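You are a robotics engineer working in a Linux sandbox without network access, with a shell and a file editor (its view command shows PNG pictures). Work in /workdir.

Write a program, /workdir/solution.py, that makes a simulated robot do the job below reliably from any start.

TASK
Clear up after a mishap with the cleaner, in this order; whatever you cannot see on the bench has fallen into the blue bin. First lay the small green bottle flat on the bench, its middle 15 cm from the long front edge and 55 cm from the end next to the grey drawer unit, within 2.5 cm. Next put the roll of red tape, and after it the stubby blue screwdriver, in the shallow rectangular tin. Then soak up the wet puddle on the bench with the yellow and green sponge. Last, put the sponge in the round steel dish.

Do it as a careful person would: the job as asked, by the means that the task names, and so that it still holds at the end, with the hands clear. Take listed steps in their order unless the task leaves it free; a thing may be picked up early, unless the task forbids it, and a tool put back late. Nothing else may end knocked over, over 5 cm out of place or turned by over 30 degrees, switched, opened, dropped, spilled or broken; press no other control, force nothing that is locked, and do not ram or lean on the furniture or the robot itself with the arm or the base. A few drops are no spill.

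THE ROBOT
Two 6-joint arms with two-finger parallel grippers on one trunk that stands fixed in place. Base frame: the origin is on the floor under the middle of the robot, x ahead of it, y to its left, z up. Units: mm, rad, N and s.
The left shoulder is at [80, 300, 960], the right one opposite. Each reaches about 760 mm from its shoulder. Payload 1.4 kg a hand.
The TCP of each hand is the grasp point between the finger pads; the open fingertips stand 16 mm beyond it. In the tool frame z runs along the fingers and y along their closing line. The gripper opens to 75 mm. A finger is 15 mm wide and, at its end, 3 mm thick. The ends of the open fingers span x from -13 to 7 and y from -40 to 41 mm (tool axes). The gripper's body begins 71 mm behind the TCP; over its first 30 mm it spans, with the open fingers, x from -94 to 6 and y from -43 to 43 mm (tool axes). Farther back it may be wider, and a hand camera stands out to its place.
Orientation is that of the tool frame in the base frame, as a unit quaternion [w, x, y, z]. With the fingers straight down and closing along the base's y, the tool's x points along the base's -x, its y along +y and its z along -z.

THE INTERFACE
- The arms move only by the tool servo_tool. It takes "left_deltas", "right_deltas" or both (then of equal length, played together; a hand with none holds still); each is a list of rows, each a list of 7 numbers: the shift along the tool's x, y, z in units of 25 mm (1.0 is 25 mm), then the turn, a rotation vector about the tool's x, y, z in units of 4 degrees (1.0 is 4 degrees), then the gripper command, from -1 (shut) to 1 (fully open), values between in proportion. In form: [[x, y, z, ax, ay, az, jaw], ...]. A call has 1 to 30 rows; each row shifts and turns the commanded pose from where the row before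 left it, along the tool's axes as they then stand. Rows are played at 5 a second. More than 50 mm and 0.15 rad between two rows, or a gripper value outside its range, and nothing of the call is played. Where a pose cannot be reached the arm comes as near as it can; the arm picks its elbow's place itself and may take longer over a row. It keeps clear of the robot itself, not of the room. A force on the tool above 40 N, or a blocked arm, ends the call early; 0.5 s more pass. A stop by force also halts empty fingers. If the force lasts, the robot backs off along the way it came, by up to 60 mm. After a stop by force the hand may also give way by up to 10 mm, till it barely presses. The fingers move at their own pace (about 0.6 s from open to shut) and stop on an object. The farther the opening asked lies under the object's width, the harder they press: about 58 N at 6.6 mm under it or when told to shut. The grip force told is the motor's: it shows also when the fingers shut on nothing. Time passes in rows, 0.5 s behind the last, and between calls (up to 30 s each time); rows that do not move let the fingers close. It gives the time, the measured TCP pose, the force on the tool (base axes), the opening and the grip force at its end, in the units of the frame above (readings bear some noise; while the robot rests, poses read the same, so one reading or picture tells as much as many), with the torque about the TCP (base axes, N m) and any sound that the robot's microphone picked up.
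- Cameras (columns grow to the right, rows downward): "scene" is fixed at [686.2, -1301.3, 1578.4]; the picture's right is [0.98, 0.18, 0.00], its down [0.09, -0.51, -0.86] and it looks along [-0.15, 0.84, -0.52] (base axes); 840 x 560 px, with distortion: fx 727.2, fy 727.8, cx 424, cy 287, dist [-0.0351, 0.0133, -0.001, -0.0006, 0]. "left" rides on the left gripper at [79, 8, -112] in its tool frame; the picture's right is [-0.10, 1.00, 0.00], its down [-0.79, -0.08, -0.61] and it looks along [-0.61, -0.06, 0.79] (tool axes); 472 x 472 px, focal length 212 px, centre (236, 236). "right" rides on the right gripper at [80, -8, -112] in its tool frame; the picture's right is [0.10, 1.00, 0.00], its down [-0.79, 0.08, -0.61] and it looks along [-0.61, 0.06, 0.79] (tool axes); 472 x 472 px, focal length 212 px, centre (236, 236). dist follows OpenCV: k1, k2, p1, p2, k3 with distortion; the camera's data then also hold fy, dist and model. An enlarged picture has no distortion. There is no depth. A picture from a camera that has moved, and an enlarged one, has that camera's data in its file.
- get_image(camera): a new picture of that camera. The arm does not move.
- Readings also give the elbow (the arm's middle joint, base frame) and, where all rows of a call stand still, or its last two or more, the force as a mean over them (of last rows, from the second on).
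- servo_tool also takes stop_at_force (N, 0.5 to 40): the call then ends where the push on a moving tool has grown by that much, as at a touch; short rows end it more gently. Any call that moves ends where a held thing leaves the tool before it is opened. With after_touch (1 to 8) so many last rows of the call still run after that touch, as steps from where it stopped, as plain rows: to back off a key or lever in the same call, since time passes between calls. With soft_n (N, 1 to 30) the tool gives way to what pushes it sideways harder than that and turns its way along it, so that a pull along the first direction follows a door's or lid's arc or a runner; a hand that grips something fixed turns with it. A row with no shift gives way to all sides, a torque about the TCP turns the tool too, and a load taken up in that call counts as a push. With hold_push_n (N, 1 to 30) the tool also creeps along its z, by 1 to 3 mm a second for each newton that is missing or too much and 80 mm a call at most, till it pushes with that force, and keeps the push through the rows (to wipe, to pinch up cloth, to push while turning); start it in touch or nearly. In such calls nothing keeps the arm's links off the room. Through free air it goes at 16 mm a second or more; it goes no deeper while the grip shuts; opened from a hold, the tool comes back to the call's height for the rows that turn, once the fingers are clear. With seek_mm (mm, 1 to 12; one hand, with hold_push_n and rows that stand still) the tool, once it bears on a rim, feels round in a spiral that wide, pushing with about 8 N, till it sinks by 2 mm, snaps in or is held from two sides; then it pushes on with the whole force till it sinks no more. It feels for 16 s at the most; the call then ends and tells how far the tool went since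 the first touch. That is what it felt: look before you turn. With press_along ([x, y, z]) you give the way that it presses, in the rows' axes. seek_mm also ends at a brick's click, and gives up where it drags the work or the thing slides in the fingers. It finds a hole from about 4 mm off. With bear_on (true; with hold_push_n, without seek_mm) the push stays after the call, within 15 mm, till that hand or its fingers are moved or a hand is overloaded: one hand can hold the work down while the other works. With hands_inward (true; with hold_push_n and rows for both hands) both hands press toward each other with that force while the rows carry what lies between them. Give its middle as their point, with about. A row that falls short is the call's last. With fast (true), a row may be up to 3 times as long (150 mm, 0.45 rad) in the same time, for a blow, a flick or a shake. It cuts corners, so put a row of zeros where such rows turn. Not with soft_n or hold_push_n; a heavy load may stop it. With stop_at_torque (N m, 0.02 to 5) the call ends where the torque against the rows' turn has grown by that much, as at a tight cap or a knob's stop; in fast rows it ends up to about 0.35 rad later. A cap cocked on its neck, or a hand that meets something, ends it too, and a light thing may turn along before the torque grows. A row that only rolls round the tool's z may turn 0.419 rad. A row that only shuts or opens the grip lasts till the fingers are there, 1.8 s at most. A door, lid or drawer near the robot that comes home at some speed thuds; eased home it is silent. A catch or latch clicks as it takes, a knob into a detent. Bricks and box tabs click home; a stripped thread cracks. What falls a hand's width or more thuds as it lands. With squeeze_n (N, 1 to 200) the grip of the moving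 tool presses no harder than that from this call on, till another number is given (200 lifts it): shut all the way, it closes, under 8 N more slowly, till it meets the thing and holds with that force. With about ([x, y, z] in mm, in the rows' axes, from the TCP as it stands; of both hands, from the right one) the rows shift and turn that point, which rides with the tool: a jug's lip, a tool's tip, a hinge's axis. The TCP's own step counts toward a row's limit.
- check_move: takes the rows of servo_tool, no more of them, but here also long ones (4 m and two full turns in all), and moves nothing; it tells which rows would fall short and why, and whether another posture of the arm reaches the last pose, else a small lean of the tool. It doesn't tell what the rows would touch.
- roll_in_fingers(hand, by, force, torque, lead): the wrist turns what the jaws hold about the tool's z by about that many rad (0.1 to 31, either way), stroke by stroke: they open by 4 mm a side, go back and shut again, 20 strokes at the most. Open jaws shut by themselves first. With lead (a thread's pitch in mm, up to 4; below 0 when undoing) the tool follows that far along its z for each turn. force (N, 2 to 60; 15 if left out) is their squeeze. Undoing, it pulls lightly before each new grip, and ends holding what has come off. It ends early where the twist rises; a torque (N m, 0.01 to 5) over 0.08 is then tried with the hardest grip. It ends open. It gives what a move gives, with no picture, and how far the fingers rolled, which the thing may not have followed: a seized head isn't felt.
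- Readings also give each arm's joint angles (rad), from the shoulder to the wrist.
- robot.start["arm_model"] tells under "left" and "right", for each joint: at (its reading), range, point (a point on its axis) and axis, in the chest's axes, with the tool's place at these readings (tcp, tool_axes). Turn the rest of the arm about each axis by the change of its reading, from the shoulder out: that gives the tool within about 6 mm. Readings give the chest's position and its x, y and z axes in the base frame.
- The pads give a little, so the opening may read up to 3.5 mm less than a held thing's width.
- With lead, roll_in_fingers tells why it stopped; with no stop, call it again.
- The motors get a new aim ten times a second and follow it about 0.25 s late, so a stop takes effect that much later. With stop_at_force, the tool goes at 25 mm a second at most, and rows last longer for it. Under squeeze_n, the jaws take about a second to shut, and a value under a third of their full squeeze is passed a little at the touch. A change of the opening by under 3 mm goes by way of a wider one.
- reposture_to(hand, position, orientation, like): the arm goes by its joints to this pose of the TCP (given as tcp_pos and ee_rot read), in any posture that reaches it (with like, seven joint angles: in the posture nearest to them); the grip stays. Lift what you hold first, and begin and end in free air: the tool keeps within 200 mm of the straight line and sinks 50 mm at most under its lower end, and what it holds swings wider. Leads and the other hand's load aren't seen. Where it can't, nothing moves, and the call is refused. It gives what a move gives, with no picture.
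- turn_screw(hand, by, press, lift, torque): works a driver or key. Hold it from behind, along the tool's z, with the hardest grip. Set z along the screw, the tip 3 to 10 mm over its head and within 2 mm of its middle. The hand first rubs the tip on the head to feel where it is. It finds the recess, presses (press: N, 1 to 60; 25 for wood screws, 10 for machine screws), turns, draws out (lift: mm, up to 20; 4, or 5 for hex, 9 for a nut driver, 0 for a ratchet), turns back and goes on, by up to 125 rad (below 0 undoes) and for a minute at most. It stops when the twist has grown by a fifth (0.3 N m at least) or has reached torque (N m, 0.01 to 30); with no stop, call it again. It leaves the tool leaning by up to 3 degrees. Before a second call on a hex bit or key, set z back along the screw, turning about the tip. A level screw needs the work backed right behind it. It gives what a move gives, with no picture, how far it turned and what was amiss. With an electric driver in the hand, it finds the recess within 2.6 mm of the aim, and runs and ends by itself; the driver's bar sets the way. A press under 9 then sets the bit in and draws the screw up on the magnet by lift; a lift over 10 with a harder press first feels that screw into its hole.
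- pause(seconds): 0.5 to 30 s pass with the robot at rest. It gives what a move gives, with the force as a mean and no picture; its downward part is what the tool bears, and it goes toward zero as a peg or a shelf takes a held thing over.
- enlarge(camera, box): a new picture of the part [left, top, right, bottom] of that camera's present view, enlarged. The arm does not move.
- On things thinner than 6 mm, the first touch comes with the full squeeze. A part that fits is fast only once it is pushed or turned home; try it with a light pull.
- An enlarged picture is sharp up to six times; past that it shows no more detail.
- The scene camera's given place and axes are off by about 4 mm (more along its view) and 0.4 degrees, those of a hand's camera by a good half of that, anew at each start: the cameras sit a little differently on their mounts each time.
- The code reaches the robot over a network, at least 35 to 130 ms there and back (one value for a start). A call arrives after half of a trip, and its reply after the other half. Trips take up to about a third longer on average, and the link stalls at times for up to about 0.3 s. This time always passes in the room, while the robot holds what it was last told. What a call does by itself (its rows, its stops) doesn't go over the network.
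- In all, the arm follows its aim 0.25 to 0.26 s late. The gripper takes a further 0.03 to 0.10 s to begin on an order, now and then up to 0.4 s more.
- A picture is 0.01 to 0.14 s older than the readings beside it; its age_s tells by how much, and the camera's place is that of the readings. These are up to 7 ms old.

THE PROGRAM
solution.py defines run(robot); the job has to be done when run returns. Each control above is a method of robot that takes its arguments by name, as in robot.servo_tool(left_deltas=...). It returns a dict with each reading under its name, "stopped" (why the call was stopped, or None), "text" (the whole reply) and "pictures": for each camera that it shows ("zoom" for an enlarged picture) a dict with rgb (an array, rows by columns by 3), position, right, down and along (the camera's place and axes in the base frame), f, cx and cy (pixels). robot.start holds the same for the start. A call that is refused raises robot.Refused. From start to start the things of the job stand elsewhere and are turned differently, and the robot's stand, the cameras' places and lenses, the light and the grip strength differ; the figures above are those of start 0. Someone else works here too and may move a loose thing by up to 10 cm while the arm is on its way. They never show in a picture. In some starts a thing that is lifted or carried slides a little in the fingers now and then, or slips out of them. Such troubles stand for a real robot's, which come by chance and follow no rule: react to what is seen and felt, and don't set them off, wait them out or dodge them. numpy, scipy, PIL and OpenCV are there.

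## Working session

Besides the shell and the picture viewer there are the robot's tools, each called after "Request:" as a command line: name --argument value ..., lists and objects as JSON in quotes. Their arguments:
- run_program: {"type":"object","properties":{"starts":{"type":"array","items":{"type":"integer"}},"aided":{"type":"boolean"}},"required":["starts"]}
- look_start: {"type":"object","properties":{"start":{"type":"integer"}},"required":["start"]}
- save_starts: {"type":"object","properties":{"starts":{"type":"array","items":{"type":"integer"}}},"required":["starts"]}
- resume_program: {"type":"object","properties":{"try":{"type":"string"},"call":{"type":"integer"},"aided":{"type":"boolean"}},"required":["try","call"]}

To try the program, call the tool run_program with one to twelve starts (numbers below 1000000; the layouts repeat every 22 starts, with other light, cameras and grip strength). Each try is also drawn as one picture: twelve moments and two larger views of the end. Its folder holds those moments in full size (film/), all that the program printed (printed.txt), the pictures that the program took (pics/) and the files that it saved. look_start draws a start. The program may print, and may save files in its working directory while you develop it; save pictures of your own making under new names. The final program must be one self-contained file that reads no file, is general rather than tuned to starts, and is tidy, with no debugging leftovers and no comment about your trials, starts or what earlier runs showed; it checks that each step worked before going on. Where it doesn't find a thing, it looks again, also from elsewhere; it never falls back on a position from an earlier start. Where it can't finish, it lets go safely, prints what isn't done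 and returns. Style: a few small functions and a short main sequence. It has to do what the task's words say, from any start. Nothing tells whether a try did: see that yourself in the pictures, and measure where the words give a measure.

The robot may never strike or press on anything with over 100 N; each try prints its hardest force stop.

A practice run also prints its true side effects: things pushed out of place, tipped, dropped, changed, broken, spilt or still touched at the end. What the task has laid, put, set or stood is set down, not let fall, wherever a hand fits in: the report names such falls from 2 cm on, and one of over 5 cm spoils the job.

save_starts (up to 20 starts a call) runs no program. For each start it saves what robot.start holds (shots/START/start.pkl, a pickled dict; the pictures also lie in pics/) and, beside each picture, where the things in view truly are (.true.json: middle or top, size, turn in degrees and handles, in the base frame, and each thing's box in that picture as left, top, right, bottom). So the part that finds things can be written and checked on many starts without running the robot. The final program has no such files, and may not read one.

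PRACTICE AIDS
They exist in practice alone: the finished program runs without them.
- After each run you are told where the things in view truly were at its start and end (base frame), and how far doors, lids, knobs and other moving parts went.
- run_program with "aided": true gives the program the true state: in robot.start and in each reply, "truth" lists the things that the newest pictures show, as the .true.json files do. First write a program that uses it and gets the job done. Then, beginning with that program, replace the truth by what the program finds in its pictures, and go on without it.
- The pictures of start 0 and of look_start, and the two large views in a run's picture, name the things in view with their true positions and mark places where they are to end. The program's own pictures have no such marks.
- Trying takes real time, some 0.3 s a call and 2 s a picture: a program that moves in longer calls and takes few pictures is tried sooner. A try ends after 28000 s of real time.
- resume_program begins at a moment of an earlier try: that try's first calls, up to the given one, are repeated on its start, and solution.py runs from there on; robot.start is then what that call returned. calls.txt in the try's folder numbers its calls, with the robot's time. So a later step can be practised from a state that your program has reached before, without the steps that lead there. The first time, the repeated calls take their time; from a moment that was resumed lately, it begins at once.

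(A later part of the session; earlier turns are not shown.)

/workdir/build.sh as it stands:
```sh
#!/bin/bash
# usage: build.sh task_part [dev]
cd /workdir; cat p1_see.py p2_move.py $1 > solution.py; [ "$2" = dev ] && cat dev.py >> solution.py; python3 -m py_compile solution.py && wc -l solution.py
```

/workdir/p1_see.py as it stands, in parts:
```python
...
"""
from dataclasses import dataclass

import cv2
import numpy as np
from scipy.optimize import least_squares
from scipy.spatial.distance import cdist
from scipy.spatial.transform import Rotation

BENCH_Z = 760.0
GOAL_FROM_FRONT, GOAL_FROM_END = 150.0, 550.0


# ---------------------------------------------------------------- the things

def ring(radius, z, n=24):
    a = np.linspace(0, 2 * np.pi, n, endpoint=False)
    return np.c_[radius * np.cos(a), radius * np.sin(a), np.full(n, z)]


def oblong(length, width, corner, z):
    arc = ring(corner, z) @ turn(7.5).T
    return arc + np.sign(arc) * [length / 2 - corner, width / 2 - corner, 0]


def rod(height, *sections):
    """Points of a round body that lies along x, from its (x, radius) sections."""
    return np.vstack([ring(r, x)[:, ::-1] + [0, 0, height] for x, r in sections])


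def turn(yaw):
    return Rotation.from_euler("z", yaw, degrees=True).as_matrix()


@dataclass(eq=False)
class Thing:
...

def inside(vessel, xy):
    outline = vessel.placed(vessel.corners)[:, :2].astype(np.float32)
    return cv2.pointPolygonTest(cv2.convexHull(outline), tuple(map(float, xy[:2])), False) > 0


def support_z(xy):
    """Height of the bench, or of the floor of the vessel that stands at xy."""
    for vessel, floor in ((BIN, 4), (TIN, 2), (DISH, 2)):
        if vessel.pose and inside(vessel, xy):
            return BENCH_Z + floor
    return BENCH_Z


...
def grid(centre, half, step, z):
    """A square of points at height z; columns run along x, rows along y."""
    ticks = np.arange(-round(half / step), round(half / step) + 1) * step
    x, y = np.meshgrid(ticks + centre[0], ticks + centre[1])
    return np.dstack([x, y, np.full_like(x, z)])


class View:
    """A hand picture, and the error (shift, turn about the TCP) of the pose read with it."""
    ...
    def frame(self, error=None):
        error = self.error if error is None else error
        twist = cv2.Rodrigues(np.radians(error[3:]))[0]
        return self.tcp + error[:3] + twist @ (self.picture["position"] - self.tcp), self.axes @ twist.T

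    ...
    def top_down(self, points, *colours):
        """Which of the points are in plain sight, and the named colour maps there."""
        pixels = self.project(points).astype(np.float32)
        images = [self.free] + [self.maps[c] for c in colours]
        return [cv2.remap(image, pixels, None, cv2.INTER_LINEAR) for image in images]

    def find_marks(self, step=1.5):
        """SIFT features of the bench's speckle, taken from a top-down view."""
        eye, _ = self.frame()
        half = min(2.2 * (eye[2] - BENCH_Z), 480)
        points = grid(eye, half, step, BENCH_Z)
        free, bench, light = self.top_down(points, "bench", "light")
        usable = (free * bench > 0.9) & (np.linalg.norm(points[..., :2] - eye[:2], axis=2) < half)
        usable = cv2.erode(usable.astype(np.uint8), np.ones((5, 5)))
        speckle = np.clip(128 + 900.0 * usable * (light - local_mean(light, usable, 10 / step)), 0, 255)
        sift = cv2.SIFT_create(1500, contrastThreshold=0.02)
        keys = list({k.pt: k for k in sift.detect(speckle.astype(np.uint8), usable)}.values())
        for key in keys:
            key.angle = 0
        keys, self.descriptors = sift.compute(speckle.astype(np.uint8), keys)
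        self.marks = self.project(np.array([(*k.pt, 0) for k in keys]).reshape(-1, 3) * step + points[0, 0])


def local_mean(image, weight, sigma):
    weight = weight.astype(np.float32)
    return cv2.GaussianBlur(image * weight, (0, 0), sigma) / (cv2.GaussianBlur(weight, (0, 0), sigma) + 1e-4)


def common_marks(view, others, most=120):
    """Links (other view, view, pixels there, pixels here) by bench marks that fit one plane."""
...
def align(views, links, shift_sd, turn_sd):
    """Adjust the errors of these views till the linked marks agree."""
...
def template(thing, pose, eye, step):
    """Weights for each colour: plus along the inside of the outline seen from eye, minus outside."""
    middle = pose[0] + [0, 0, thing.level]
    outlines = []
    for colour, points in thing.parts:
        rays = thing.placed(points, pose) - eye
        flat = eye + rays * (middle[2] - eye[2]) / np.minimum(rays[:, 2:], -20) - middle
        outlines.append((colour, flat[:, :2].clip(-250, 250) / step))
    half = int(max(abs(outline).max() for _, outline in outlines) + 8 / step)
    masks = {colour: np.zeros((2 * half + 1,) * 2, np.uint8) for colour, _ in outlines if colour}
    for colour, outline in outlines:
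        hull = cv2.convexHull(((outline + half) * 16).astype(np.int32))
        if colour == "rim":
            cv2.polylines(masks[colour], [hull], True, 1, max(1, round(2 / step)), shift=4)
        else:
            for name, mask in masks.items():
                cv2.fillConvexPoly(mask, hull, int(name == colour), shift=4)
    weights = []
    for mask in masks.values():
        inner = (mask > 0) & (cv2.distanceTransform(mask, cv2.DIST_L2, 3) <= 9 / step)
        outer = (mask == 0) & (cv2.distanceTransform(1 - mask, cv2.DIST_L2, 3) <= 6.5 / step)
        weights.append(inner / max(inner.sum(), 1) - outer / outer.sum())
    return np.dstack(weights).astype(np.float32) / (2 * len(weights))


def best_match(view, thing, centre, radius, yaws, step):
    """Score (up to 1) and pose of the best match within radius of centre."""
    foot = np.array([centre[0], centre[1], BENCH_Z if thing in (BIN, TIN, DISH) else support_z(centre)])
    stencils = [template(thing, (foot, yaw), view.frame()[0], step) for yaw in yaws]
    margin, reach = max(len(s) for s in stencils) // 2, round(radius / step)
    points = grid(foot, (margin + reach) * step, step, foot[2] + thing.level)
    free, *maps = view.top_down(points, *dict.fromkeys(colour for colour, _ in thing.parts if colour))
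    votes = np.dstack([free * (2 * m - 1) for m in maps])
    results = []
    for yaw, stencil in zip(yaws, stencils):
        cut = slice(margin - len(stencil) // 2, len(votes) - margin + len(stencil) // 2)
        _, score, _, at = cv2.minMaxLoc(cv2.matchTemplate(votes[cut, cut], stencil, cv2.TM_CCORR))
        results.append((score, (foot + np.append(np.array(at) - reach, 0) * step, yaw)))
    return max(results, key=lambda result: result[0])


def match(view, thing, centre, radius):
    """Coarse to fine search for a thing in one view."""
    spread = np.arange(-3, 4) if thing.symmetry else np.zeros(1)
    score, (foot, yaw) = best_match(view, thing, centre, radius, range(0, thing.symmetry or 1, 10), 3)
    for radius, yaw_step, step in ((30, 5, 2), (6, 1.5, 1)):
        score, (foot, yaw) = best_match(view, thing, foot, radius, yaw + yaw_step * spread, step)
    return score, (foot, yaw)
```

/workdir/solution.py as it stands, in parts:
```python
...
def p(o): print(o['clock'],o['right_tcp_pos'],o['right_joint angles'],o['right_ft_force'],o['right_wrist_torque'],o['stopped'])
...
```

View /workdir/v/m.png

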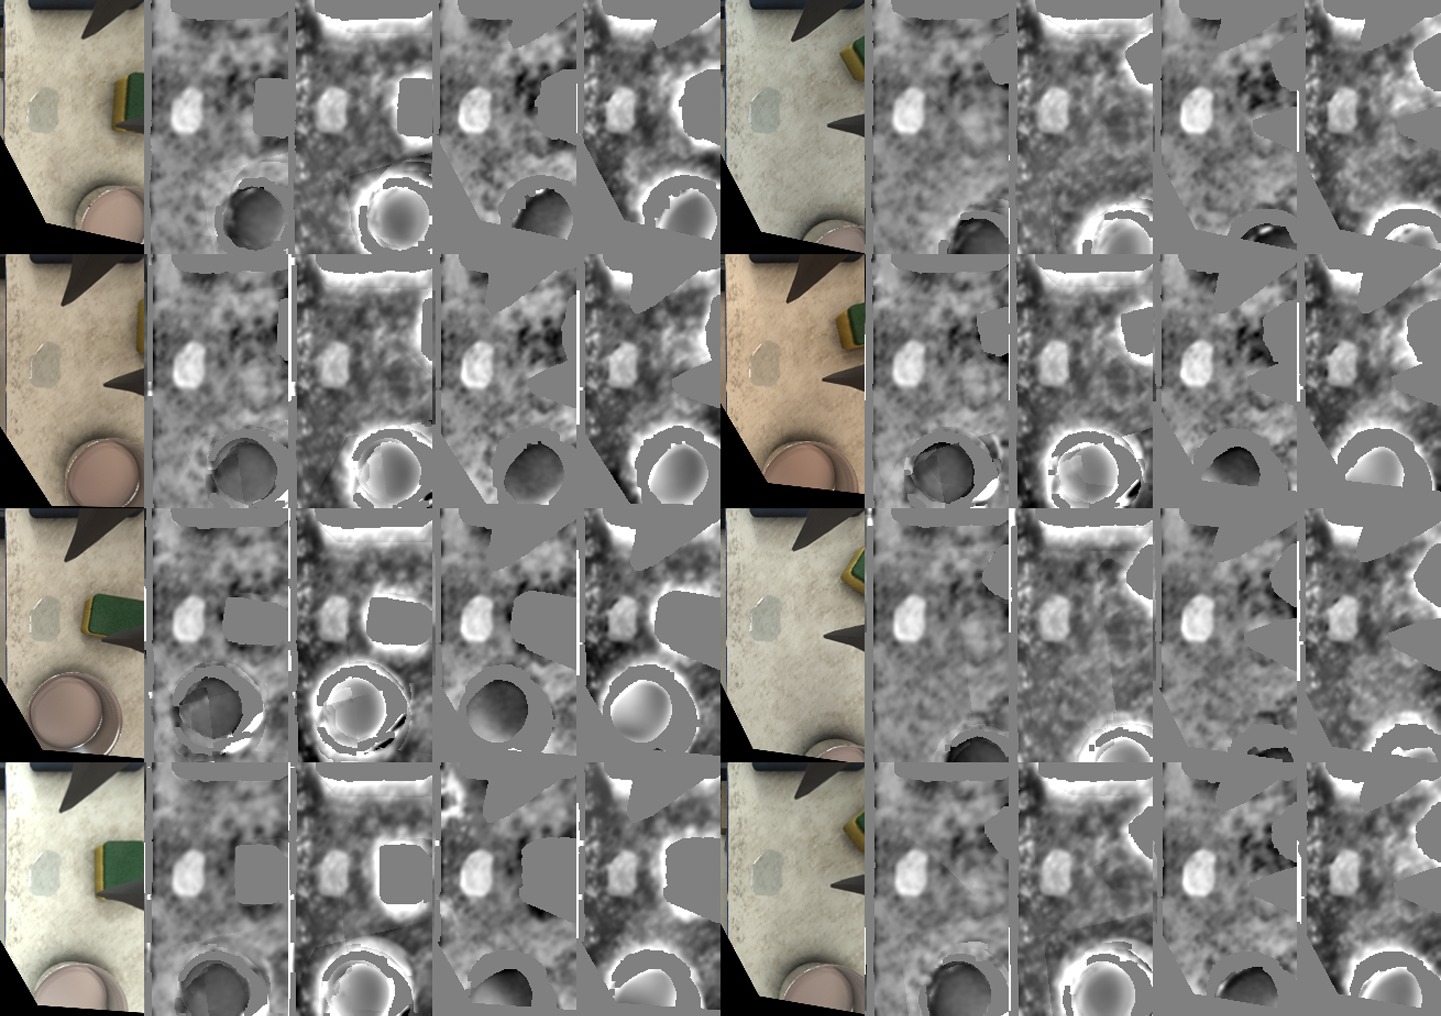

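```bash
cd /workdir && cp p1_see.py v/p1_old.py && cp p2_move.py v/p2_old.py && python3 - <<'E'
s=open('p1_see.py').read()
s=s.replace('''from dataclasses import dataclass

import cv2
import numpy as np
from scipy.optimize import least_squares
from scipy.spatial.distance import cdist
''','''from dataclasses import dataclass
from itertools import combinations, product

import cv2
import numpy as np
from scipy.optimize import least_squares
from scipy.spatial import ConvexHull
from scipy.spatial.distance import cdist
''')
s=s.replace('''GOAL_FROM_FRONT, GOAL_FROM_END = 150.0, 550.0

''','''GOAL_FROM_FRONT, GOAL_FROM_END = 150.0, 550.0

VIEWS = []  # the pictures that are tied to each other, those of the survey first
EDGES = []  # (inward normal, offset) of the bench's front edge and of its end by the drawers


class Setback(Exception):
    """A step went wrong and may be tried again."""


class Unfinished(Exception):
    """The job can't go on."""

''')
a=s.index('@dataclass(eq=False)');b=s.index('def inside(')
s=s[:a]+'''@dataclass(frozen=True)
class Grip:
    point: tuple    # between the pads, in the thing's frame; they close along its y
    width: float    # opening on the thing
    opening: float  # opening that goes round it
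    short: float    # how far the TCP stays behind the point
    squeeze: float


@dataclass(eq=False)
class Thing:
    name: str
    parts: list         # (colour, corners of a convex part), painted in this order
    level: float        # height above its support of the plane in which it is matched
    symmetry: int       # it looks the same after this turn; 0 if round
    sure: float         # match score from which it counts as found
    grips: tuple = ()
    pose: tuple = None  # (place of its foot, yaw) when last seen

    def placed(self, points, pose=None):
        foot, yaw = pose or self.pose
        return points @ turn(yaw).T + foot

    @property
    def corners(self):
        return np.vstack([points for _, points in self.parts])


BIN = Thing("blue bin", [("blue", np.r_[oblong(240, 200, 12, 85), oblong(240, 200, 12, 3)])], 85, 180, 0.35)
TIN = Thing("tin", [("steel", np.r_[oblong(125, 92, 12, 32), oblong(123, 90, 12, 3)]),
                    ("rim", oblong(124, 91, 12, 32))], 32, 180, 0.3)
DISH = Thing("dish", [("sheen", ring(74, 42, 48)), ("rim", ring(74, 42, 48))], 42, 0, 0.22)
BOTTLE = Thing("bottle", [("green", rod(22, (-56, 22), (20, 22), (42, 12))),
                          ("white", rod(22, (44, 13), (60, 13)))], 22, 360, 0.35,
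               (Grip((-10, 0, 22), 44, 62, 4, 30), Grip((5, 0, 22), 44, 62, 4, 30)))
TAPE = Thing("tape", [("red", np.r_[ring(31, 0), ring(31, 19)]), (None, ring(21, 19))], 19, 0, 0.35,
             (Grip((0, 24, 9.5), 14, 32, 10, 30),))
DRIVER = Thing("screwdriver", [("edge", rod(16.5, (31, 4), (71, 4))),
                               ("cobalt", rod(16.5, (-24, 8), (-15, 16))),
                               ("cobalt", rod(16.5, (20, 13.5), (31, 13.5))),
                               ("black", rod(16.5, (-14, 17), (2, 17.5), (19, 13.5)))], 16.5, 360, 0.28,
               (Grip((2, 0, 16.5), 35, 47, 7, 30),))
SPONGE = Thing("sponge", [("foam", np.r_[oblong(90, 60, 6, 0), oblong(90, 60, 6, 32)])], 32, 180, 0.52,
               (Grip((0, 0, 16), 48, 75, 5, 11), Grip((-15, 0, 16), 48, 75, 5, 11), Grip((15, 0, 16), 48, 75, 5, 11)))
VESSELS = BIN, TIN, DISH
THINGS = *VESSELS, SPONGE, BOTTLE, TAPE, DRIVER


def inset(points):
    """How far points lie inside the edges of the bench."""
    return np.min([points @ normal - offset for normal, offset in EDGES], 0)


'''+s[b:]
a=s.index('def best_match(')
s=s[:a]+'''def best_match(view, thing, centre, radius, yaws, step):
    """Score (up to 1) and pose of the best match on the bench within radius of centre."""
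    foot = np.array([centre[0], centre[1], BENCH_Z if thing in VESSELS else support_z(centre)])
    stencils = [template(thing, (foot, yaw), view.frame()[0], step) for yaw in yaws]
    margin, reach = max(len(s[0]) for s in stencils) // 2, round(radius / step)
    points = grid(foot, (margin + reach) * step, step, foot[2] + thing.level)
    free, *maps = view.top_down(points, *dict.fromkeys(colour for colour, _ in thing.parts if colour))
    votes, on_bench = [free * (2 * m - 1) for m in maps], inset(points[margin:-margin, margin:-margin]) > 0
    results = []
    for yaw, stencil in zip(yaws, stencils):
        cut = slice(margin - len(stencil[0]) // 2, len(free) - margin + len(stencil[0]) // 2)
        fits = [cv2.matchTemplate(vote[cut, cut], weights, cv2.TM_CCORR) for vote, weights in zip(votes, stencil)]
        _, score, _, at = cv2.minMaxLoc(np.prod(np.clip(fits, 0.03, 1), 0) ** (1 / len(fits)) * on_bench)
        results.append((score, (foot + np.append(np.array(at) - reach, 0) * step, yaw)))
    return max(results, key=lambda result: result[0])


def refine(view, thing, foot, yaw):
    """The best match close to a pose."""
    spread = np.arange(-3, 4) if thing.symmetry else np.zeros(1)
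    for radius, yaw_step, step in ((30, 5, 2), (6, 1.5, 1)):
        score, (foot, yaw) = best_match(view, thing, foot, radius, yaw + yaw_step * spread, step)
    return score, (foot, yaw)


def spot(thing, views, centre, radius):
    """Search views for a thing and note its pose; tells whether it was found."""
    yaws = range(0, thing.symmetry or 1, 10)
    matches = [refine(view, thing, *best_match(view, thing, centre, radius, yaws, 3)[1]) for view in views]
    score, pose = max(matches, key=lambda match: match[0])
    note("spot", thing, score, pose)
    if score > thing.sure:
        thing.pose = pose
    return score > thing.sure


def confirm(thing, view):
    """Renew a thing's pose from close by; it must still be about where it was."""
    score, (foot, yaw) = refine(view, thing, *thing.pose)
    note("confirm", thing, score, (foot, yaw))
    if score < thing.sure / 2 or np.linalg.norm(foot - thing.pose[0]) > 14 or abs(yaw - thing.pose[1]) > 12:
        raise Setback(f"the {thing.name} is not where it was")
    thing.pose = foot, yaw


def find_edge(inward):
    """Normal and offset of the long line, about square to inward, where the bright top begins."""
    points, rise, seen = grid([550, 0], 800, 2, BENCH_Z)[:, 250:550], 0, 0
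    for view in VIEWS:
        (free_a, outer), (free_b, inner) = (view.top_down(points + side * inward, "light") for side in (-3, 3))
        rise, seen = rise + free_a * free_b * np.clip(inner - outer, -0.3, 0.3), seen + free_a * free_b
    lines = []
    for normal in (turn(angle) @ inward for angle in ([0] if EDGES else np.arange(-5, 5, 0.25))):
        sums = np.bincount((points @ normal / 2 + 1000.5).astype(int).ravel(), (rise / np.maximum(seen, 1)).ravel())
        lines.append((sums.max(), normal, (sums.argmax() - 1000) * 2))
    strength, normal, offset = max(lines, key=lambda line: line[0])
    if strength < 20:
        raise Unfinished("an edge of the bench is not to be seen")
    return normal, offset


def wetness(views, points):
    """How much darker and bluer than its surroundings the bare bench looks; a puddle gives about 1."""
    bare = inset(points) > 6
    for vessel in VESSELS:
        bare &= np.linalg.norm(points - vessel.pose[0], axis=2) > np.hypot(*vessel.corners.T[:2]).max() + 10
    total, seen = 0, 0
    for view in views:
        free, bench, *maps = view.top_down(points, "bench", "cool", "light")
        usable = cv2.erode((bare & (free * bench > 0.9)).astype(np.uint8), np.ones((5, 5)))
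        cool, light = (local_mean(m, usable, 1.5) - local_mean(m, usable, 25) for m in maps)
        total, seen = total + usable * np.minimum(cool - 0.3 * light, 2 * cool) / 0.07, seen + usable
    return np.where(seen > 0, total / np.maximum(seen, 1), np.nan)


def find_puddle(views):
    """Points, 2 mm apart, of the largest wet patch in reach; None if there is none."""
    points = grid([450, 0], 700, 2, BENCH_Z)[:, 250:480]
    wet = cv2.morphologyEx((wetness(views, points) > 0.45).astype(np.uint8), cv2.MORPH_OPEN, np.ones((5, 5)))
    _, labels = cv2.connectedComponents(wet)
    sizes = np.bincount(labels.ravel(), wet.ravel())
    return points[labels == sizes.argmax()] if sizes.max() > 200 else None
'''
s=s.replace('''        weights.append(inner / max(inner.sum(), 1) - outer / outer.sum())
    return np.dstack(weights).astype(np.float32) / (2 * len(weights))''','''        weights.append((inner / max(inner.sum(), 1) - outer / outer.sum()).astype(np.float32) / 2)
    return weights''')
s=s.replace('''        usable = cv2.erode(usable.astype(np.uint8), np.ones((5, 5)))
        speckle''','''        usable = cv2.erode((usable & (not EDGES or inset(points) > 5)).astype(np.uint8), np.ones((5, 5)))
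        speckle''')
open('p1_see.py','w').write(s)
E
cat > p2_move.py <<'E'


# ---------------------------------------------------------------- the arms

DOWN = np.diag([-1.0, 1.0, -1.0])
TRAVEL_Z = BENCH_Z + 140
WIDE_OPEN = 75
FRICTION_LAG = np.array([0.2, 0.7, 0, 0.3, 0.15, 0.3, 0.25])  # degrees, shoulder to wrist


def attitude(yaw, tilt=(0, 0)):
    """Tool axes: fingers down and closing along y, turned by yaw, tipped by a rotation vector."""
    return Rotation.from_rotvec([*tilt, 0], degrees=True).as_matrix() @ turn(yaw) @ DOWN


def yaw_and_tilt(axes):
    """The inverse of attitude, as one array."""
    fingers = axes[:, 2]
    tilt = np.array([fingers[1], -fingers[0]]) / max(np.hypot(*fingers[:2]), 1e-9)
    tilt *= np.degrees(np.arccos(np.clip(-fingers[2], -1, 1)))
    level = axes.T @ attitude(0, tilt)
    return np.array([np.degrees(np.arctan2(level[1, 0], level[0, 0])), *tilt])


def box(*spans):
    return np.array(list(product(*spans)), float)


def hand_bodies(opening):
    """Convex outlines of the two fingers, the gripper's body and the camera, in the tool frame."""
    finger = np.array([[7, 0, 16], [-10, 0, 16], [7, 3, 16], [-10, 3, 16], [8, 0, -60], [8, 28, -58],
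                       [-88, 0, -60], [-88, 24, -60]]) + [0, opening / 2, 0]
    body = np.r_[box((-94, 6), (-43, 43), [-62]), box((-94, 6), (-55, 55), (-100, -190))]
    camera = np.r_[box((64, 96), (-24, 24), (-96, -128)), box([6], (-12, 12), (-108, -135))]
    return [finger, finger * [1, -1, 1], body, camera]


class Arm:
    """One arm. Poses are (tcp, axes) in the frame that the aligned pictures agree on."""

    def __init__(self, robot, side):
        self.robot, self.side, self.reading = robot, side, robot.start
        self.shoulder = np.array([60, 300 if side == "left" else -300, 960])
        self.anchor = None  # its last view whose error is known
        self.lead = np.zeros(7)
        self.opening = WIDE_OPEN
        self.load = []

    def read(self, name):
        return np.array(self.reading[f"{self.side}_{name}"], float)

    def read_pose(self):
        return self.read("tcp_pos"), Rotation.from_quat(np.roll(self.read("ee_rot"), -1)).as_matrix()

    def bearing(self, point):
        return np.degrees(np.arctan2(point[1] - self.shoulder[1], point[0] - self.shoulder[0]))

    def error(self, tcp):
        """Shift and turn from a pose as read near tcp to the true one; they swing round with the arm."""
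        if not self.anchor:
            return np.zeros((2, 3))
        return self.anchor.error.reshape(2, 3) @ turn(self.bearing(tcp) - self.bearing(self.anchor.tcp)).T

    def pose(self):
        tcp, axes = self.read_pose()
        shift, twist = self.error(tcp)
        return tcp + shift, Rotation.from_rotvec(twist, degrees=True).as_matrix() @ axes

    def as_read(self, tcp, axes):
        shift, twist = self.error(tcp.reshape(-1, 3).mean(0))
        return tcp - shift, Rotation.from_rotvec(-twist, degrees=True).as_matrix() @ axes

    def spare_reach(self, tcp, axes):
        """Margins, in mm or degrees, to the limits of the arm's stretch and of the wrist's roll."""
        tcp, axes = self.as_read(tcp, axes)
        wrist = tcp + axes @ [-44, 0, -166.4] - self.shoulder
        radius = np.hypot(wrist[..., 0], wrist[..., 1])
        outward = wrist * [1, 1, 0] / radius[..., None]
        lean = np.arctan2((axes[..., 2] * outward).sum(-1), -axes[..., 2, 2])
        out, up = radius - 20 - 74 * np.sin(lean), wrist[..., 2] + 74 * np.cos(lean)
        span = np.hypot(out, up)
        forearm = np.arctan2(up, out) - np.arccos(np.clip((span ** 2 - 6192) / (504 * span), -1, 1))
        across = np.cross([0, 0, 1], outward)
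        roll = np.arctan2((axes[..., 0] * across).sum(-1), (axes[..., 1] * across).sum(-1))
        return np.min([503 - span, span - 200, -3 * np.degrees(forearm - lean) - 6], 0), 114 - abs(np.degrees(roll))

    def within_reach(self, tcp, axes):
        """These axes, leant outward as little as needed to reach tcp."""
        leans = np.arange(0, 60, 0.5)[:, None] * turn(self.bearing(tcp) - 90)[:, 0]
        choices = Rotation.from_rotvec(leans, degrees=True).as_matrix() @ axes
        return choices[np.minimum(self.spare_reach(tcp, choices)[0], 0).argmax()]

    def jacobian(self, joints):
        """How the tool shifts and turns, in its own axes, for one degree of each joint."""
        model = {name: np.array(value) for name, value in self.robot.start["arm_model"][self.side].items()}
        tcp, axes, columns = model["tcp"], model["tool_axes"].T, []
        for point, axis, angle in reversed(list(zip(model["point"], model["axis"], joints - model["at"]))):
            columns.insert(0, np.r_[np.radians(np.cross(axis, tcp - point)) @ axes, axis @ axes])
            spin = Rotation.from_rotvec(axis * angle).as_matrix()
            tcp, axes = point + spin @ (tcp - point), spin @ axes
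        return np.array(columns).T

    def step(self, here, there):
        """The shift and turn from one pose to another, in the tool's axes as they are read."""
        here, there = self.as_read(*here), self.as_read(*there)
        swing = Rotation.from_matrix(here[1].T @ there[1]).as_rotvec(degrees=True)
        return np.r_[(there[0] - here[0]) @ here[1], swing]

    def play(self, steps, damping=0.01, **options):
        """Run steps, leading each joint by its friction."""
        joints, rows = self.read("joint angles"), []
        for step in steps:
            jacobian = self.jacobian(joints)
            motion = np.linalg.solve(jacobian.T @ jacobian + damping * np.eye(7), jacobian.T @ step)
            lead = np.clip(self.lead + 5 * motion, -FRICTION_LAG, FRICTION_LAG)
            row = jacobian @ (motion + lead - self.lead) / [25, 25, 25, 4, 4, 4]
            rows.append([*row.tolist(), float(self.opening / WIDE_OPEN * 2 - 1)])
            joints, self.lead = joints + np.radians(motion), lead
        for first in range(0, len(rows), 30):
            self.reading = self.robot.servo_tool(**{f"{self.side}_deltas": rows[first:first + 30]}, **options)
            if self.reading["stopped"]:
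                raise Setback(f"the {self.side} arm was stopped: {self.reading['stopped']}")

    def move(self, tcp, axes, stride=25):
        """Go along a straight line, leaning outward where the reach demands it."""
        here, steps = self.pose(), []
        start, end = np.r_[here[0], yaw_and_tilt(here[1])], np.r_[tcp, yaw_and_tilt(axes)]
        count = int(max(np.linalg.norm((end - start)[:3]) / stride, np.linalg.norm((end - start)[3:]) / 4)) + 1
        for way in np.linspace(start, end, count + 1)[1:]:
            there = way[:3], self.within_reach(way[:3], attitude(way[3], way[4:]))
            step = self.step(here, there)
            pieces = int(np.linalg.norm(step[3:]) / 6) + 1
            steps += [step / pieces] * pieces
            here = there
        self.play(steps)
        note("move", self, tcp, axes)

    def settle(self, tcp, axes, stride=15):
        """Move, then trim what is left over, unless the hand already bears on something."""
        self.move(tcp, axes, stride)
        for _ in range(4):
            if self.read("ft_force")[2] > 9 or np.linalg.norm((self.pose()[0] - tcp) / [2, 2, 3]) < 1:
                break
            self.play([self.step(self.pose(), (tcp, self.within_reach(tcp, axes))) / 2] * 2, damping=1.0)
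            note("trim", self, tcp, axes)

    def rise(self):
        tcp, axes = self.pose()
        if tcp[2] < TRAVEL_Z - 10:
            self.move(np.array([*tcp[:2], TRAVEL_Z]), axes, 15)

    def travel(self, tcp, axes):
        """Cross the bench above everything on it, to tcp or to the place over it."""
        self.rise()
        self.move(np.array([*tcp[:2], max(tcp[2], TRAVEL_Z)]), axes)

    def press(self, force, rows):
        """Creep straight down till the hand bears on something with this force."""
        self.play([np.zeros(6)] * rows, hold_push_n=force, press_along=(-self.pose()[1][2]).tolist())
        note("press", self, *self.pose())

    def set_jaws(self, opening, **options):
        self.opening = opening
        self.play([np.zeros(6)] * 3, **options)
        note("jaws", self, *self.pose())

    def view(self):
        picture = self.robot.get_image(camera=self.side)["pictures"][self.side]
        tcp, axes = self.read_pose()
        bodies = hand_bodies(self.read("opening"))[:3] + self.load
        return View(picture, tcp, [body @ axes.T + tcp for body in bodies], self.error(tcp).ravel())

    def look(self):
        """A new view; where it can be tied to the earlier ones, it tells the arm's error anew."""
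        view = self.view()
        nearest = sorted(VIEWS[6:], key=lambda other: np.linalg.norm(other.tcp - view.tcp))
        links = common_marks(view, VIEWS[:6] + nearest[:3])
        if links:
            moved = max(np.linalg.norm(view.tcp - self.anchor.tcp),
                        np.linalg.norm(view.picture["position"] - self.anchor.picture["position"]))
            align([view], links, 1 + 0.01 * moved, 0.2 + 0.003 * moved)
            VIEWS.append(view)
            self.anchor = view
        note("look", self, view, links)
        return view

    def go_above(self, point, height=180):
        """Put the camera where it has a good view of a point of the bench."""
        bearing, radius = self.bearing(point), np.linalg.norm((point - self.shoulder)[:2])
        tcp = self.shoulder * [1, 1, 0] + turn(bearing) @ [np.clip(radius, 330, 490), 0, BENCH_Z + height]
        self.travel(tcp, attitude(bearing, 8 * turn(bearing - 90)[:2, 0]))

    def lookout(self, bearing, radius=375):
        return self.shoulder + turn(bearing) @ [radius, 0, 0]

    def rest(self):
        self.go_above(self.lookout(np.sign(self.shoulder[1]) * 20), 220)
E
cat > p3_task.py <<'E'


# ---------------------------------------------------------------- choosing grips and places
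# A stance is a row (x, y, z, yaw, roll): where a thing's foot is, and how the hand rolls about its x.

@dataclass
class Hold:
    thing: Thing
    grip: Grip
    flip: int   # 0 or 180: which way round the hand is
    pitch: int  # how far the hand leans, about the closing line

    def hand(self, stances):
        """The hand's pose for each stance."""
        yaw, roll = stances[..., 3], stances[..., 4]
        angles = np.stack([yaw + self.flip, roll, np.full_like(yaw, -self.pitch)], -1)
        axes = Rotation.from_euler("ZXY", angles, degrees=True).as_matrix() @ DOWN
        point = Rotation.from_euler("ZXY", angles * [1, 0, 0] - [self.flip, 0, 0], degrees=True).apply(self.grip.point)
        return stances[..., :3] + point - self.grip.short * axes[..., 2], axes

    def cost(self, arm, stances, obstacles):
        """For each stance, how near the hand comes to the arm's limits, to other things and to the floor."""
        tcp, axes = self.hand(stances)
        stretch, spin = arm.spare_reach(tcp, axes)
        bodies = hand_bodies(self.grip.opening)
        lowest = (np.vstack(bodies) @ axes[:, 2].T).min(0) + tcp[:, 2] - stances[:, 2]
        cost = (10 * np.exp(-stretch / 6) + 10 * np.exp(-spin / 3) + 4 * np.exp(-lowest / 3)
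                + ((self.pitch - 22) / 25) ** 2 + (stances[:, 4] / 20) ** 2)
        able = cost < max(200, cost.min() * 2)
        near = obstacles[np.linalg.norm(obstacles - tcp.mean(0), axis=1) < 170 + np.ptp(tcp, axis=0).max()]
        cost[able] += 20 * np.exp(-gaps(bodies, tcp[able], axes[able], near) / 5)
        return cost


def gaps(bodies, origins, axes, obstacles):
    """For each pose, the least distance from convex bodies to obstacle points; below 0 if they overlap."""
    local = ((obstacles - origins[:, None]) @ axes).astype(np.float32)
    hulls = (np.unique(ConvexHull(body).equations.round(3), axis=0).astype(np.float32) for body in bodies)
    return np.min([(local @ hull[:, :-1].T + hull[:, -1]).max(2).min(1, initial=99) for hull in hulls], 0)


def outlines(but):
    """Points round the top of each thing that stands about."""
    points = []
    for thing in (thing for thing in THINGS if thing.pose and thing is not but):
        for part in (thing.placed(part) for _, part in thing.parts):
            hull = np.array([(*p[:2], part[:, 2].max()) for p in part[ConvexHull(part[:, :2]).vertices]])
            points += [np.linspace(a, b, int(np.linalg.norm(b - a) / 7) + 1, endpoint=False)
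                       for a, b in zip(hull, np.roll(hull, -1, 0))]
    points = np.vstack(points)
    return points[np.unique((points / 5).round(), axis=0, return_index=True)[1]]


def walls(but):
    points = np.vstack([outlines(but) - [0, 0, drop] for drop in (0, 14, 35, 60)])
    return points[points[:, 2] > BENCH_Z]


def room(thing, spots, avoid=()):
    """The free space round a thing at each of the spots (x, y, z, yaw)."""
    obstacles = np.vstack([outlines(thing), *avoid])[:, :2]
    near = obstacles[cdist(obstacles, spots[:, :2]).min(1) < 110]
    axes = Rotation.from_euler("z", spots[:, 3:4], degrees=True).as_matrix()[:, :2, :2]
    return gaps([part[:, :2] for colour, part in thing.parts if colour], spots[:, :2], axes, near)


def spots_round(pose, xs, ys, yaws):
    """Spots (x, y, z, yaw) on a grid in the frame of a pose."""
    local = box(xs, ys, [0], yaws)
    return np.c_[local[:, :3] @ turn(pose[1]).T + [*pose[0][:2], support_z(pose[0])], local[:, 3] + pose[1]]


def best_stance(arm, hold, spots, costs, rolls):
    """Cost and stance of the best of the spots, for the thing and the hand together."""
    stances = np.c_[np.repeat(spots, len(rolls), 0), np.tile(rolls, len(spots))]
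    costs = np.repeat(costs, len(rolls)) + hold.cost(arm, stances, hold.obstacles)
    return costs.min(), stances[costs.argmin()]


@dataclass
class Errand:
    """A thing, the arm that moves it, and where it is to go."""
    arm: Arm
    thing: Thing
    spots: callable      # gives the spots (x, y, z, yaw) that would do
    arrived: callable    # tells from the poses last seen whether it is there
    vessel: Thing = None
    avoid: tuple = ()    # arrays of further points to keep it off

    def best_spots(self):
        spots = self.spots()
        costs = 20 * np.exp(-room(self.thing, spots, self.avoid) / (4 if self.vessel else 15))
        by_yaw = [np.flatnonzero(spots[:, 3] == yaw) for yaw in np.unique(spots[:, 3])]
        best = np.concatenate([group[costs[group].argsort()[:6]] for group in by_yaw])
        best = best[costs[best] < 4 * costs.min() + 10]
        return spots[best], costs[best]

    def best_place(self, hold, spots, costs):
        return best_stance(self.arm, hold, spots, costs, ROLLS if self.thing.symmetry == 360 else [0])

    def plan(self):
        """The hold and the stance at the pick that serve best for both picking and placing."""
        places, plans = self.best_spots(), []
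        for cost, stance, hold in ways_to_pick(self.arm, self.thing):
            if plans and cost > min(plan[0] for plan in plans):
                break
            plans.append((cost + self.best_place(hold, *places)[0], hold, stance))
        note("plan", self, plans)
        return min(plans, key=lambda plan: plan[0])[1:]


ROLLS = np.arange(-24, 25, 6)


def ways_to_pick(arm, thing):
    """(cost, stance, hold) for each hold, the best first."""
    spots = spots_round(thing.pose, [0], [0], [0] if thing.symmetry else range(0, 360, 10))
    obstacles, ways = walls(thing), []
    for grip, flip, pitch in product(thing.grips, (0, 180), range(0, 56, 5)):
        hold = Hold(thing, grip, flip, pitch)
        hold.obstacles = obstacles
        ways.append((*best_stance(arm, hold, spots, np.zeros(len(spots)), np.arange(-27, 28, 3)), hold))
    return sorted(ways, key=lambda way: way[0])


# ---------------------------------------------------------------- looking, picking and placing

UP = np.array([0, 0, 1.0])


def tie_survey():
    pairs = [(a, b) for a, b in combinations(VIEWS, 2) if np.linalg.norm(a.tcp - b.tcp) < 450]
    links = [link for a, b in pairs for link in common_marks(b, [a], 60)]
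    for view in VIEWS:
        view.error = np.zeros(6)
    align(VIEWS, links, 4, 3)


def survey(left, right):
    """Look over the whole bench, tie the views together and find its edges and what stands on it."""
    for arm, bearings in ((right, (30, 0, -32)), (left, (-30, 0, 32))):
        for bearing in bearings:
            arm.go_above(arm.lookout(bearing), 230)
            VIEWS.append(arm.view())
    tie_survey()
    right.anchor, left.anchor = VIEWS[2], VIEWS[5]
    EDGES.append(find_edge(np.array([1.0, 0, 0])))
    EDGES.append(find_edge(turn(-90) @ EDGES[0][0]))
    for view in VIEWS:
        view.find_marks()
    tie_survey()
    for thing, arm, views in ((BIN, right, VIEWS[:3]), (TIN, right, VIEWS[:3]),
                              (DISH, left, VIEWS[3:]), (SPONGE, left, [VIEWS[0], *VIEWS[3:]])):
        if not spot(thing, views, arm.lookout(0, 400), 330):
            find(arm, thing)


def find(arm, thing):
    """Look where a thing was, then in the bin, then all round; also renew the poses of its neighbours."""
    hints = [pose[0] for pose in (thing.pose, BIN.pose) if pose]
    for point in hints + [arm.lookout(bearing, radius) for radius in (490, 380) for bearing in (-32, -10, 12, 34)]:
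        arm.go_above(point)
        view = arm.look()
        if spot(thing, [view], point, 150):
            for other in THINGS:
                foot = (other.pose or BIN.pose or thing.pose)[0]
                if other is not thing and not arm.load and np.linalg.norm(foot - thing.pose[0]) < 170:
                    spot(other, [view], foot, 110)
            return
    raise Unfinished(f"the {thing.name} is nowhere to be seen")


def check_held(arm, hold):
    if abs(arm.read("opening") / hold.grip.width - 1) > 0.6:
        raise Setback(f"the {hold.thing.name} is not in the hand")


def pick_up(arm, hold, stance):
    thing, grip = hold.thing, hold.grip
    arm.set_jaws(grip.opening)
    arm.travel(*hold.hand(stance))
    for height in (None, 45):
        tcp, axes = hold.hand(stance)
        if height:
            arm.settle(tcp + height * UP, axes)
        yaw = thing.pose[1]
        confirm(thing, arm.look())
        stance = np.r_[thing.pose[0], stance[3] + thing.pose[1] - yaw, stance[4]]
    tcp, axes = hold.hand(stance)
    arm.settle(tcp + 25 * UP, axes)
    arm.settle(tcp, axes, 8)
    arm.set_jaws(0, squeeze_n=grip.squeeze)
    check_held(arm, hold)
    arm.load = [(thing.placed(thing.corners, (stance[:3], stance[3])) - tcp) @ axes]
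    thing.pose = None
    arm.move(tcp + 30 * UP, axes, 8)
    arm.rise()
    check_held(arm, hold)


def let_go(arm, hold):
    arm.press(3, 5)
    arm.set_jaws(hold.grip.opening)
    arm.load = []
    tcp, axes = arm.pose()
    arm.move(tcp + 35 * UP, axes, 8)
    arm.rise()


def set_down(errand, hold):
    """Carry the held thing over, lower it where there is most room, slide it home and let go."""
    arm, thing, vessel = errand.arm, errand.thing, errand.vessel
    for _ in range(4):
        if vessel:
            find(arm, vessel)
        hold.obstacles = walls(thing)
        cost, stance = errand.best_place(hold, *errand.best_spots())
        note("place", errand, cost, stance, hold)
        arm.travel(*hold.hand(stance))
        tcp, axes = hold.hand(stance)
        arm.look()
        arm.settle(tcp + 60 * UP, axes)
        view = arm.look()
        if not vessel:
            break
        foot, yaw = vessel.pose
        try:
            confirm(vessel, view)
        except Setback:
            continue
        stance[:3] = vessel.placed((stance[:3] - foot) @ turn(yaw))
        stance[3] += vessel.pose[1] - yaw
        break
    else:
        raise Setback(f"the {vessel.name} does not keep still")
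    check_held(arm, hold)
    ways_in = spots_round((stance[:3], stance[3]), range(-12, 13, 3), range(-12, 13, 3), [0])
    shifts = ways_in[:, :3] - stance[:3]
    shift = shifts[(np.minimum(room(thing, ways_in), 10) - 0.2 * np.linalg.norm(shifts, axis=1)).argmax()] * [1, 1, 0]
    tcp, axes = hold.hand(stance)
    arm.settle(tcp + shift + 42 * UP, axes)
    arm.settle(tcp + shift + 7 * UP, axes, 8)
    if np.linalg.norm(shift) > 5:
        arm.settle(tcp + 6 * UP, axes, 4)
    thing.pose = stance[:3], stance[3]
    let_go(arm, hold)


def recover(arm, thing):
    """After a setback: lower and release whatever is still held, and lift the hand."""
    tcp = arm.pose()[0]
    arm.play([np.zeros(6)] * 3)
    if arm.opening == 0:
        if arm.load and arm.read("opening") > 5:
            for _ in range(3):
                arm.press(3, 20)
        arm.set_jaws(thing.grips[0].opening)
        thing.pose = thing.pose or (np.array([*tcp[:2], support_z(tcp)]), 0)
    arm.load = []
    arm.rise()


def run_errand(errand):
    """Pick and place till a look from above shows the thing where it belongs."""
    arm, thing = errand.arm, errand.thing
    for tries_left in reversed(range(7)):
        try:
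            find(arm, thing)
            if errand.arrived():
                return
            if tries_left:
                hold, stance = errand.plan()
                pick_up(arm, hold, stance)
                set_down(errand, hold)
        except Setback as setback:
            print(setback)
            recover(arm, thing)
    raise Unfinished(f"the {thing.name} could not be put in its place")


# ---------------------------------------------------------------- the job

def bench_pose(from_front, from_end):
    """A point given by its distances from the bench's edges, and the yaw of the bench."""
    (front, front_offset), (end, end_offset) = EDGES
    point = front * (front_offset + from_front) + end * (end_offset + from_end) + BENCH_Z * UP
    return point, np.degrees(np.arctan2(front[1], front[0]))


def lies_in(thing, vessel):
    rim = ConvexHull(vessel.placed(vessel.corners)[:, :2]).equations
    return (thing.placed(thing.corners)[:, :2] @ rim[:, :2].T + rim[:, 2]).max() < 4


def clear_sponge_away(arm, puddle):
    """The sponge lies where the bottle is to go, so it waits on a free part of the bench."""
    goal = bench_pose(GOAL_FROM_FRONT, GOAL_FROM_END)
    run_errand(Errand(arm, SPONGE, lambda: spots_round(goal, (-60, -30, 0), range(200, 481, 20), range(0, 360, 15)),
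                      lambda: np.linalg.norm(SPONGE.pose[0] - goal[0]) > 170, avoid=(puddle[::10],)))


def lay_bottle(arm, puddle):
    goal = bench_pose(GOAL_FROM_FRONT, GOAL_FROM_END)
    run_errand(Errand(arm, BOTTLE, lambda: spots_round(goal, [0], [0], range(0, 360, 5)),
                      lambda: np.linalg.norm(BOTTLE.pose[0] - goal[0]) < 13, avoid=(puddle[::10],)))


def tin_tape(arm):
    run_errand(Errand(arm, TAPE, lambda: spots_round(TIN.pose, (-27, 27), (-11, 11), range(0, 360, 10)),
                      lambda: lies_in(TAPE, TIN), TIN))


def tin_driver(arm):
    def spots():
        spots = spots_round(TIN.pose, range(-42, 43, 3), range(-24, 25, 3), range(0, 360, 6))
        tips = spots[:, :3] + Rotation.from_euler("z", spots[:, 3:], degrees=True).apply([71, 0, 0])
        return spots[(abs((tips - TIN.pose[0]) @ turn(TIN.pose[1]))[:, :2] < [58, 42]).all(1)]
    run_errand(Errand(arm, DRIVER, spots, lambda: lies_in(DRIVER, TIN), TIN))


def dab_spots(wet, yaw):
    """Places for the sponge's middle that between them cover the wet points with a good margin."""
    local, spots = (wet @ turn(yaw))[:, :2], []
    while len(local):
        middles = grid(local.mean(0), 60, 4, 0).reshape(-1, 3)[:, :2]
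        offsets = abs(local - middles[:, None]) / [30, 16]
        best = (offsets.max(2) < 1).sum(1).argmax()
        covered = offsets[best].max(1) < 1
        spots.append([*turn(yaw) @ [*(local[covered].min(0) + local[covered].max(0)) / 2, BENCH_Z], yaw])
        local = local[~covered]
    return np.array(spots)


def dab(errand, hold, wet):
    """Press the held sponge down, spot by spot, all over the wet points."""
    arm = errand.arm
    hold.obstacles = walls(SPONGE)
    _, stance = errand.best_place(hold, *errand.best_spots())
    arm.travel(*hold.hand(stance))
    arm.look()
    for spot_ in dab_spots(wet, stance[3]):
        tcp, axes = hold.hand(np.r_[spot_, 0])
        arm.settle(tcp + 18 * UP, axes)
        arm.press(5, 14)
        check_held(arm, hold)
        arm.move(arm.pose()[0] + 25 * UP, axes, 10)


def still_wet(arm, puddle):
    middle = puddle.mean(0)
    arm.go_above(middle + turn(arm.bearing(middle)) @ [20, 0, 0], 150)
    points = grid(middle, 150, 2, BENCH_Z)
    level = wetness([arm.look()], points)
    was_wet = cdist(points.reshape(-1, 3), puddle[::3]).min(1).reshape(level.shape) < 10
    wet = cv2.morphologyEx((was_wet & ~(level < 0.3)).astype(np.uint8), cv2.MORPH_OPEN, np.ones((3, 3)))
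    note("wet", level, wet)
    return points[wet > 0]


def soak_up(arm, puddle):
    """Dab till the bench looks dry. Gives the hold, with the sponge still in the hand."""
    middle = puddle.mean(0)
    errand, hold, wet = Errand(arm, SPONGE, lambda: spots_round((middle, 0), [0], [0], range(0, 360, 10)), None), None, puddle
    for _ in range(7):
        try:
            if not hold:
                find(arm, SPONGE)
                hold, stance = errand.plan()
                pick_up(arm, hold, stance)
            dab(errand, hold, wet)
            wet = still_wet(arm, puddle)
            if len(wet) < 12:
                return hold
        except Setback as setback:
            print(setback)
            recover(arm, SPONGE)
            hold = None
    raise Unfinished("the puddle is not soaked up")


def dish_sponge(arm, hold):
    errand = Errand(arm, SPONGE, lambda: spots_round(DISH.pose, [0], [0], range(0, 360, 10)),
                    lambda: lies_in(SPONGE, DISH), DISH)
    try:
        set_down(errand, hold)
    except Setback as setback:
        print(setback)
        recover(arm, SPONGE)
    run_errand(errand)


def run(robot):
    left, right = Arm(robot, "left"), Arm(robot, "right")
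    survey(left, right)
    puddle = find_puddle(VIEWS)
    note("puddle", puddle)
    clear_sponge_away(left, puddle)
    left.rest()
    lay_bottle(right, puddle)
    tin_tape(right)
    tin_driver(right)
    right.rest()
    hold = soak_up(left, puddle)
    dish_sponge(left, hold)
    left.rest()
E
cat > dev.py <<'E'


# ======== development wrapper (not part of the final program)
import pickle, traceback, time
np.set_printoptions(precision=1, suppress=True, linewidth=200)
NAMES={'steel bin':BIN,'cleaner tin':TIN,'screw dish':DISH,'cleaner bottle':BOTTLE,'insulating tape':TAPE,'stubby screwdriver':DRIVER,'sponge':SPONGE}
def truth(T):
    out={}
    for t in T:
        th=NAMES.get(t['name'])
        if not th: continue
        c=np.array(t['centre'],float);yaw=t.get('yaw',0)
        if th is SPONGE:
            k=np.array(t['corners'])[:,:2];e=max([k[1]-k[0],k[2]-k[1]],key=np.linalg.norm);yaw=np.degrees(np.arctan2(e[1],e[0]))
        if th is BOTTLE: yaw-=90
        if th is DRIVER: c=c-turn(yaw)[:,0]*24
        out[th]=(c,yaw,t.get('tilt'))
    return out
class Rec:
    def __init__(s,robot):
        s.r=robot; s.log=[('start',{},robot.start)]; s.start=robot.start; s.Refused=robot.Refused; s.truth=truth(robot.start.get('truth',[]))
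    def __getattr__(s,n):
        def f(**k):
            o=getattr(s.r,n)(**k); s.log.append((n,k,o))
            s.truth.update(truth(o.get('truth') or []))
            return o
        return f
REC=[];OUT=[];ERRS={};EXTRA=[]
def out(*a): OUT.append('%3d '%(len(REC[0].log)-1 if REC else 0)+' '.join(map(str,a)))
def note(kind,*a):
    T=REC[0].truth if REC else {}
    if kind in('spot','confirm'):
        th,sc,(f,yaw)=a;e=''
        if th in T:
            sy=th.symmetry or 1;e='err %s %.0f z%.0f tilt %s'%((f-T[th][0])[:2].round(),(yaw-T[th][1]+sy/2)%sy-sy/2,T[th][0][2],T[th][2])
        out(kind,th.name,'%.2f'%sc,'' if sc>th.sure else 'LOW',f[:2].round(),'%.0f'%yaw,e)
    elif kind in('move','trim','press','jaws'):
        arm,tcp,axes=a;p,A=arm.pose()
        out(kind,arm.side[0],p.round(),yaw_and_tilt(A).round(),'d',(p-tcp).round(),'F',arm.read('ft_force').round(),'o',arm.read('opening'),'sp %.0f'%arm.spare_reach(p,A)[0])
    elif kind=='look':
        arm,v,links=a;ERRS[len(REC[0].log)-1]=v.error.copy();out('look',arm.side[0],v.error,len(v.marks),sum(len(l[2]) for l in links))
    elif kind=='plan':
        e,plans=a;c,h,st=min(plans,key=lambda p:p[0]);out('PLAN',e.thing.name,'%.1f'%c,h.grip.point,h.flip,h.pitch,st.round(),'n',len(plans))
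    elif kind=='place':
        e,c,st,h=a;out('PLACE',e.thing.name,'%.1f'%c,st.round(),'room %.1f'%room(e.thing,st[None,:4])[0])
    elif kind=='puddle':
        out('puddle',None if a[0] is None else (len(a[0]),a[0].mean(0),np.ptp(a[0],axis=0)),'goal',bench_pose(150,550),'true',T[BIN][0]+[10,210,0] if BIN in T else '')
    elif kind=='wet':
        out('wet',a[1].sum());EXTRA.append(a)
    else: out(kind,*a)
_print=print
def print(*a): out('PRINT',*a);_print(*a)
_run=run
def run(robot):
    r=Rec(robot);REC.append(r);t=time.process_time()
    try: _run(r)
    except Exception: print(traceback.format_exc()[-600:])
    finally:
        out('cpu %.0f'%(time.process_time()-t))
        pickle.dump(r.log,open('log.pkl','wb'));pickle.dump((ERRS,EXTRA,[v.error for v in VIEWS[:6]]),open('errs.pkl','wb'));open('dev.txt','w').write('\n'.join(OUT)+'\n')
E
./build.sh p3_task.py dev
```

```text
1020 solution.py
```

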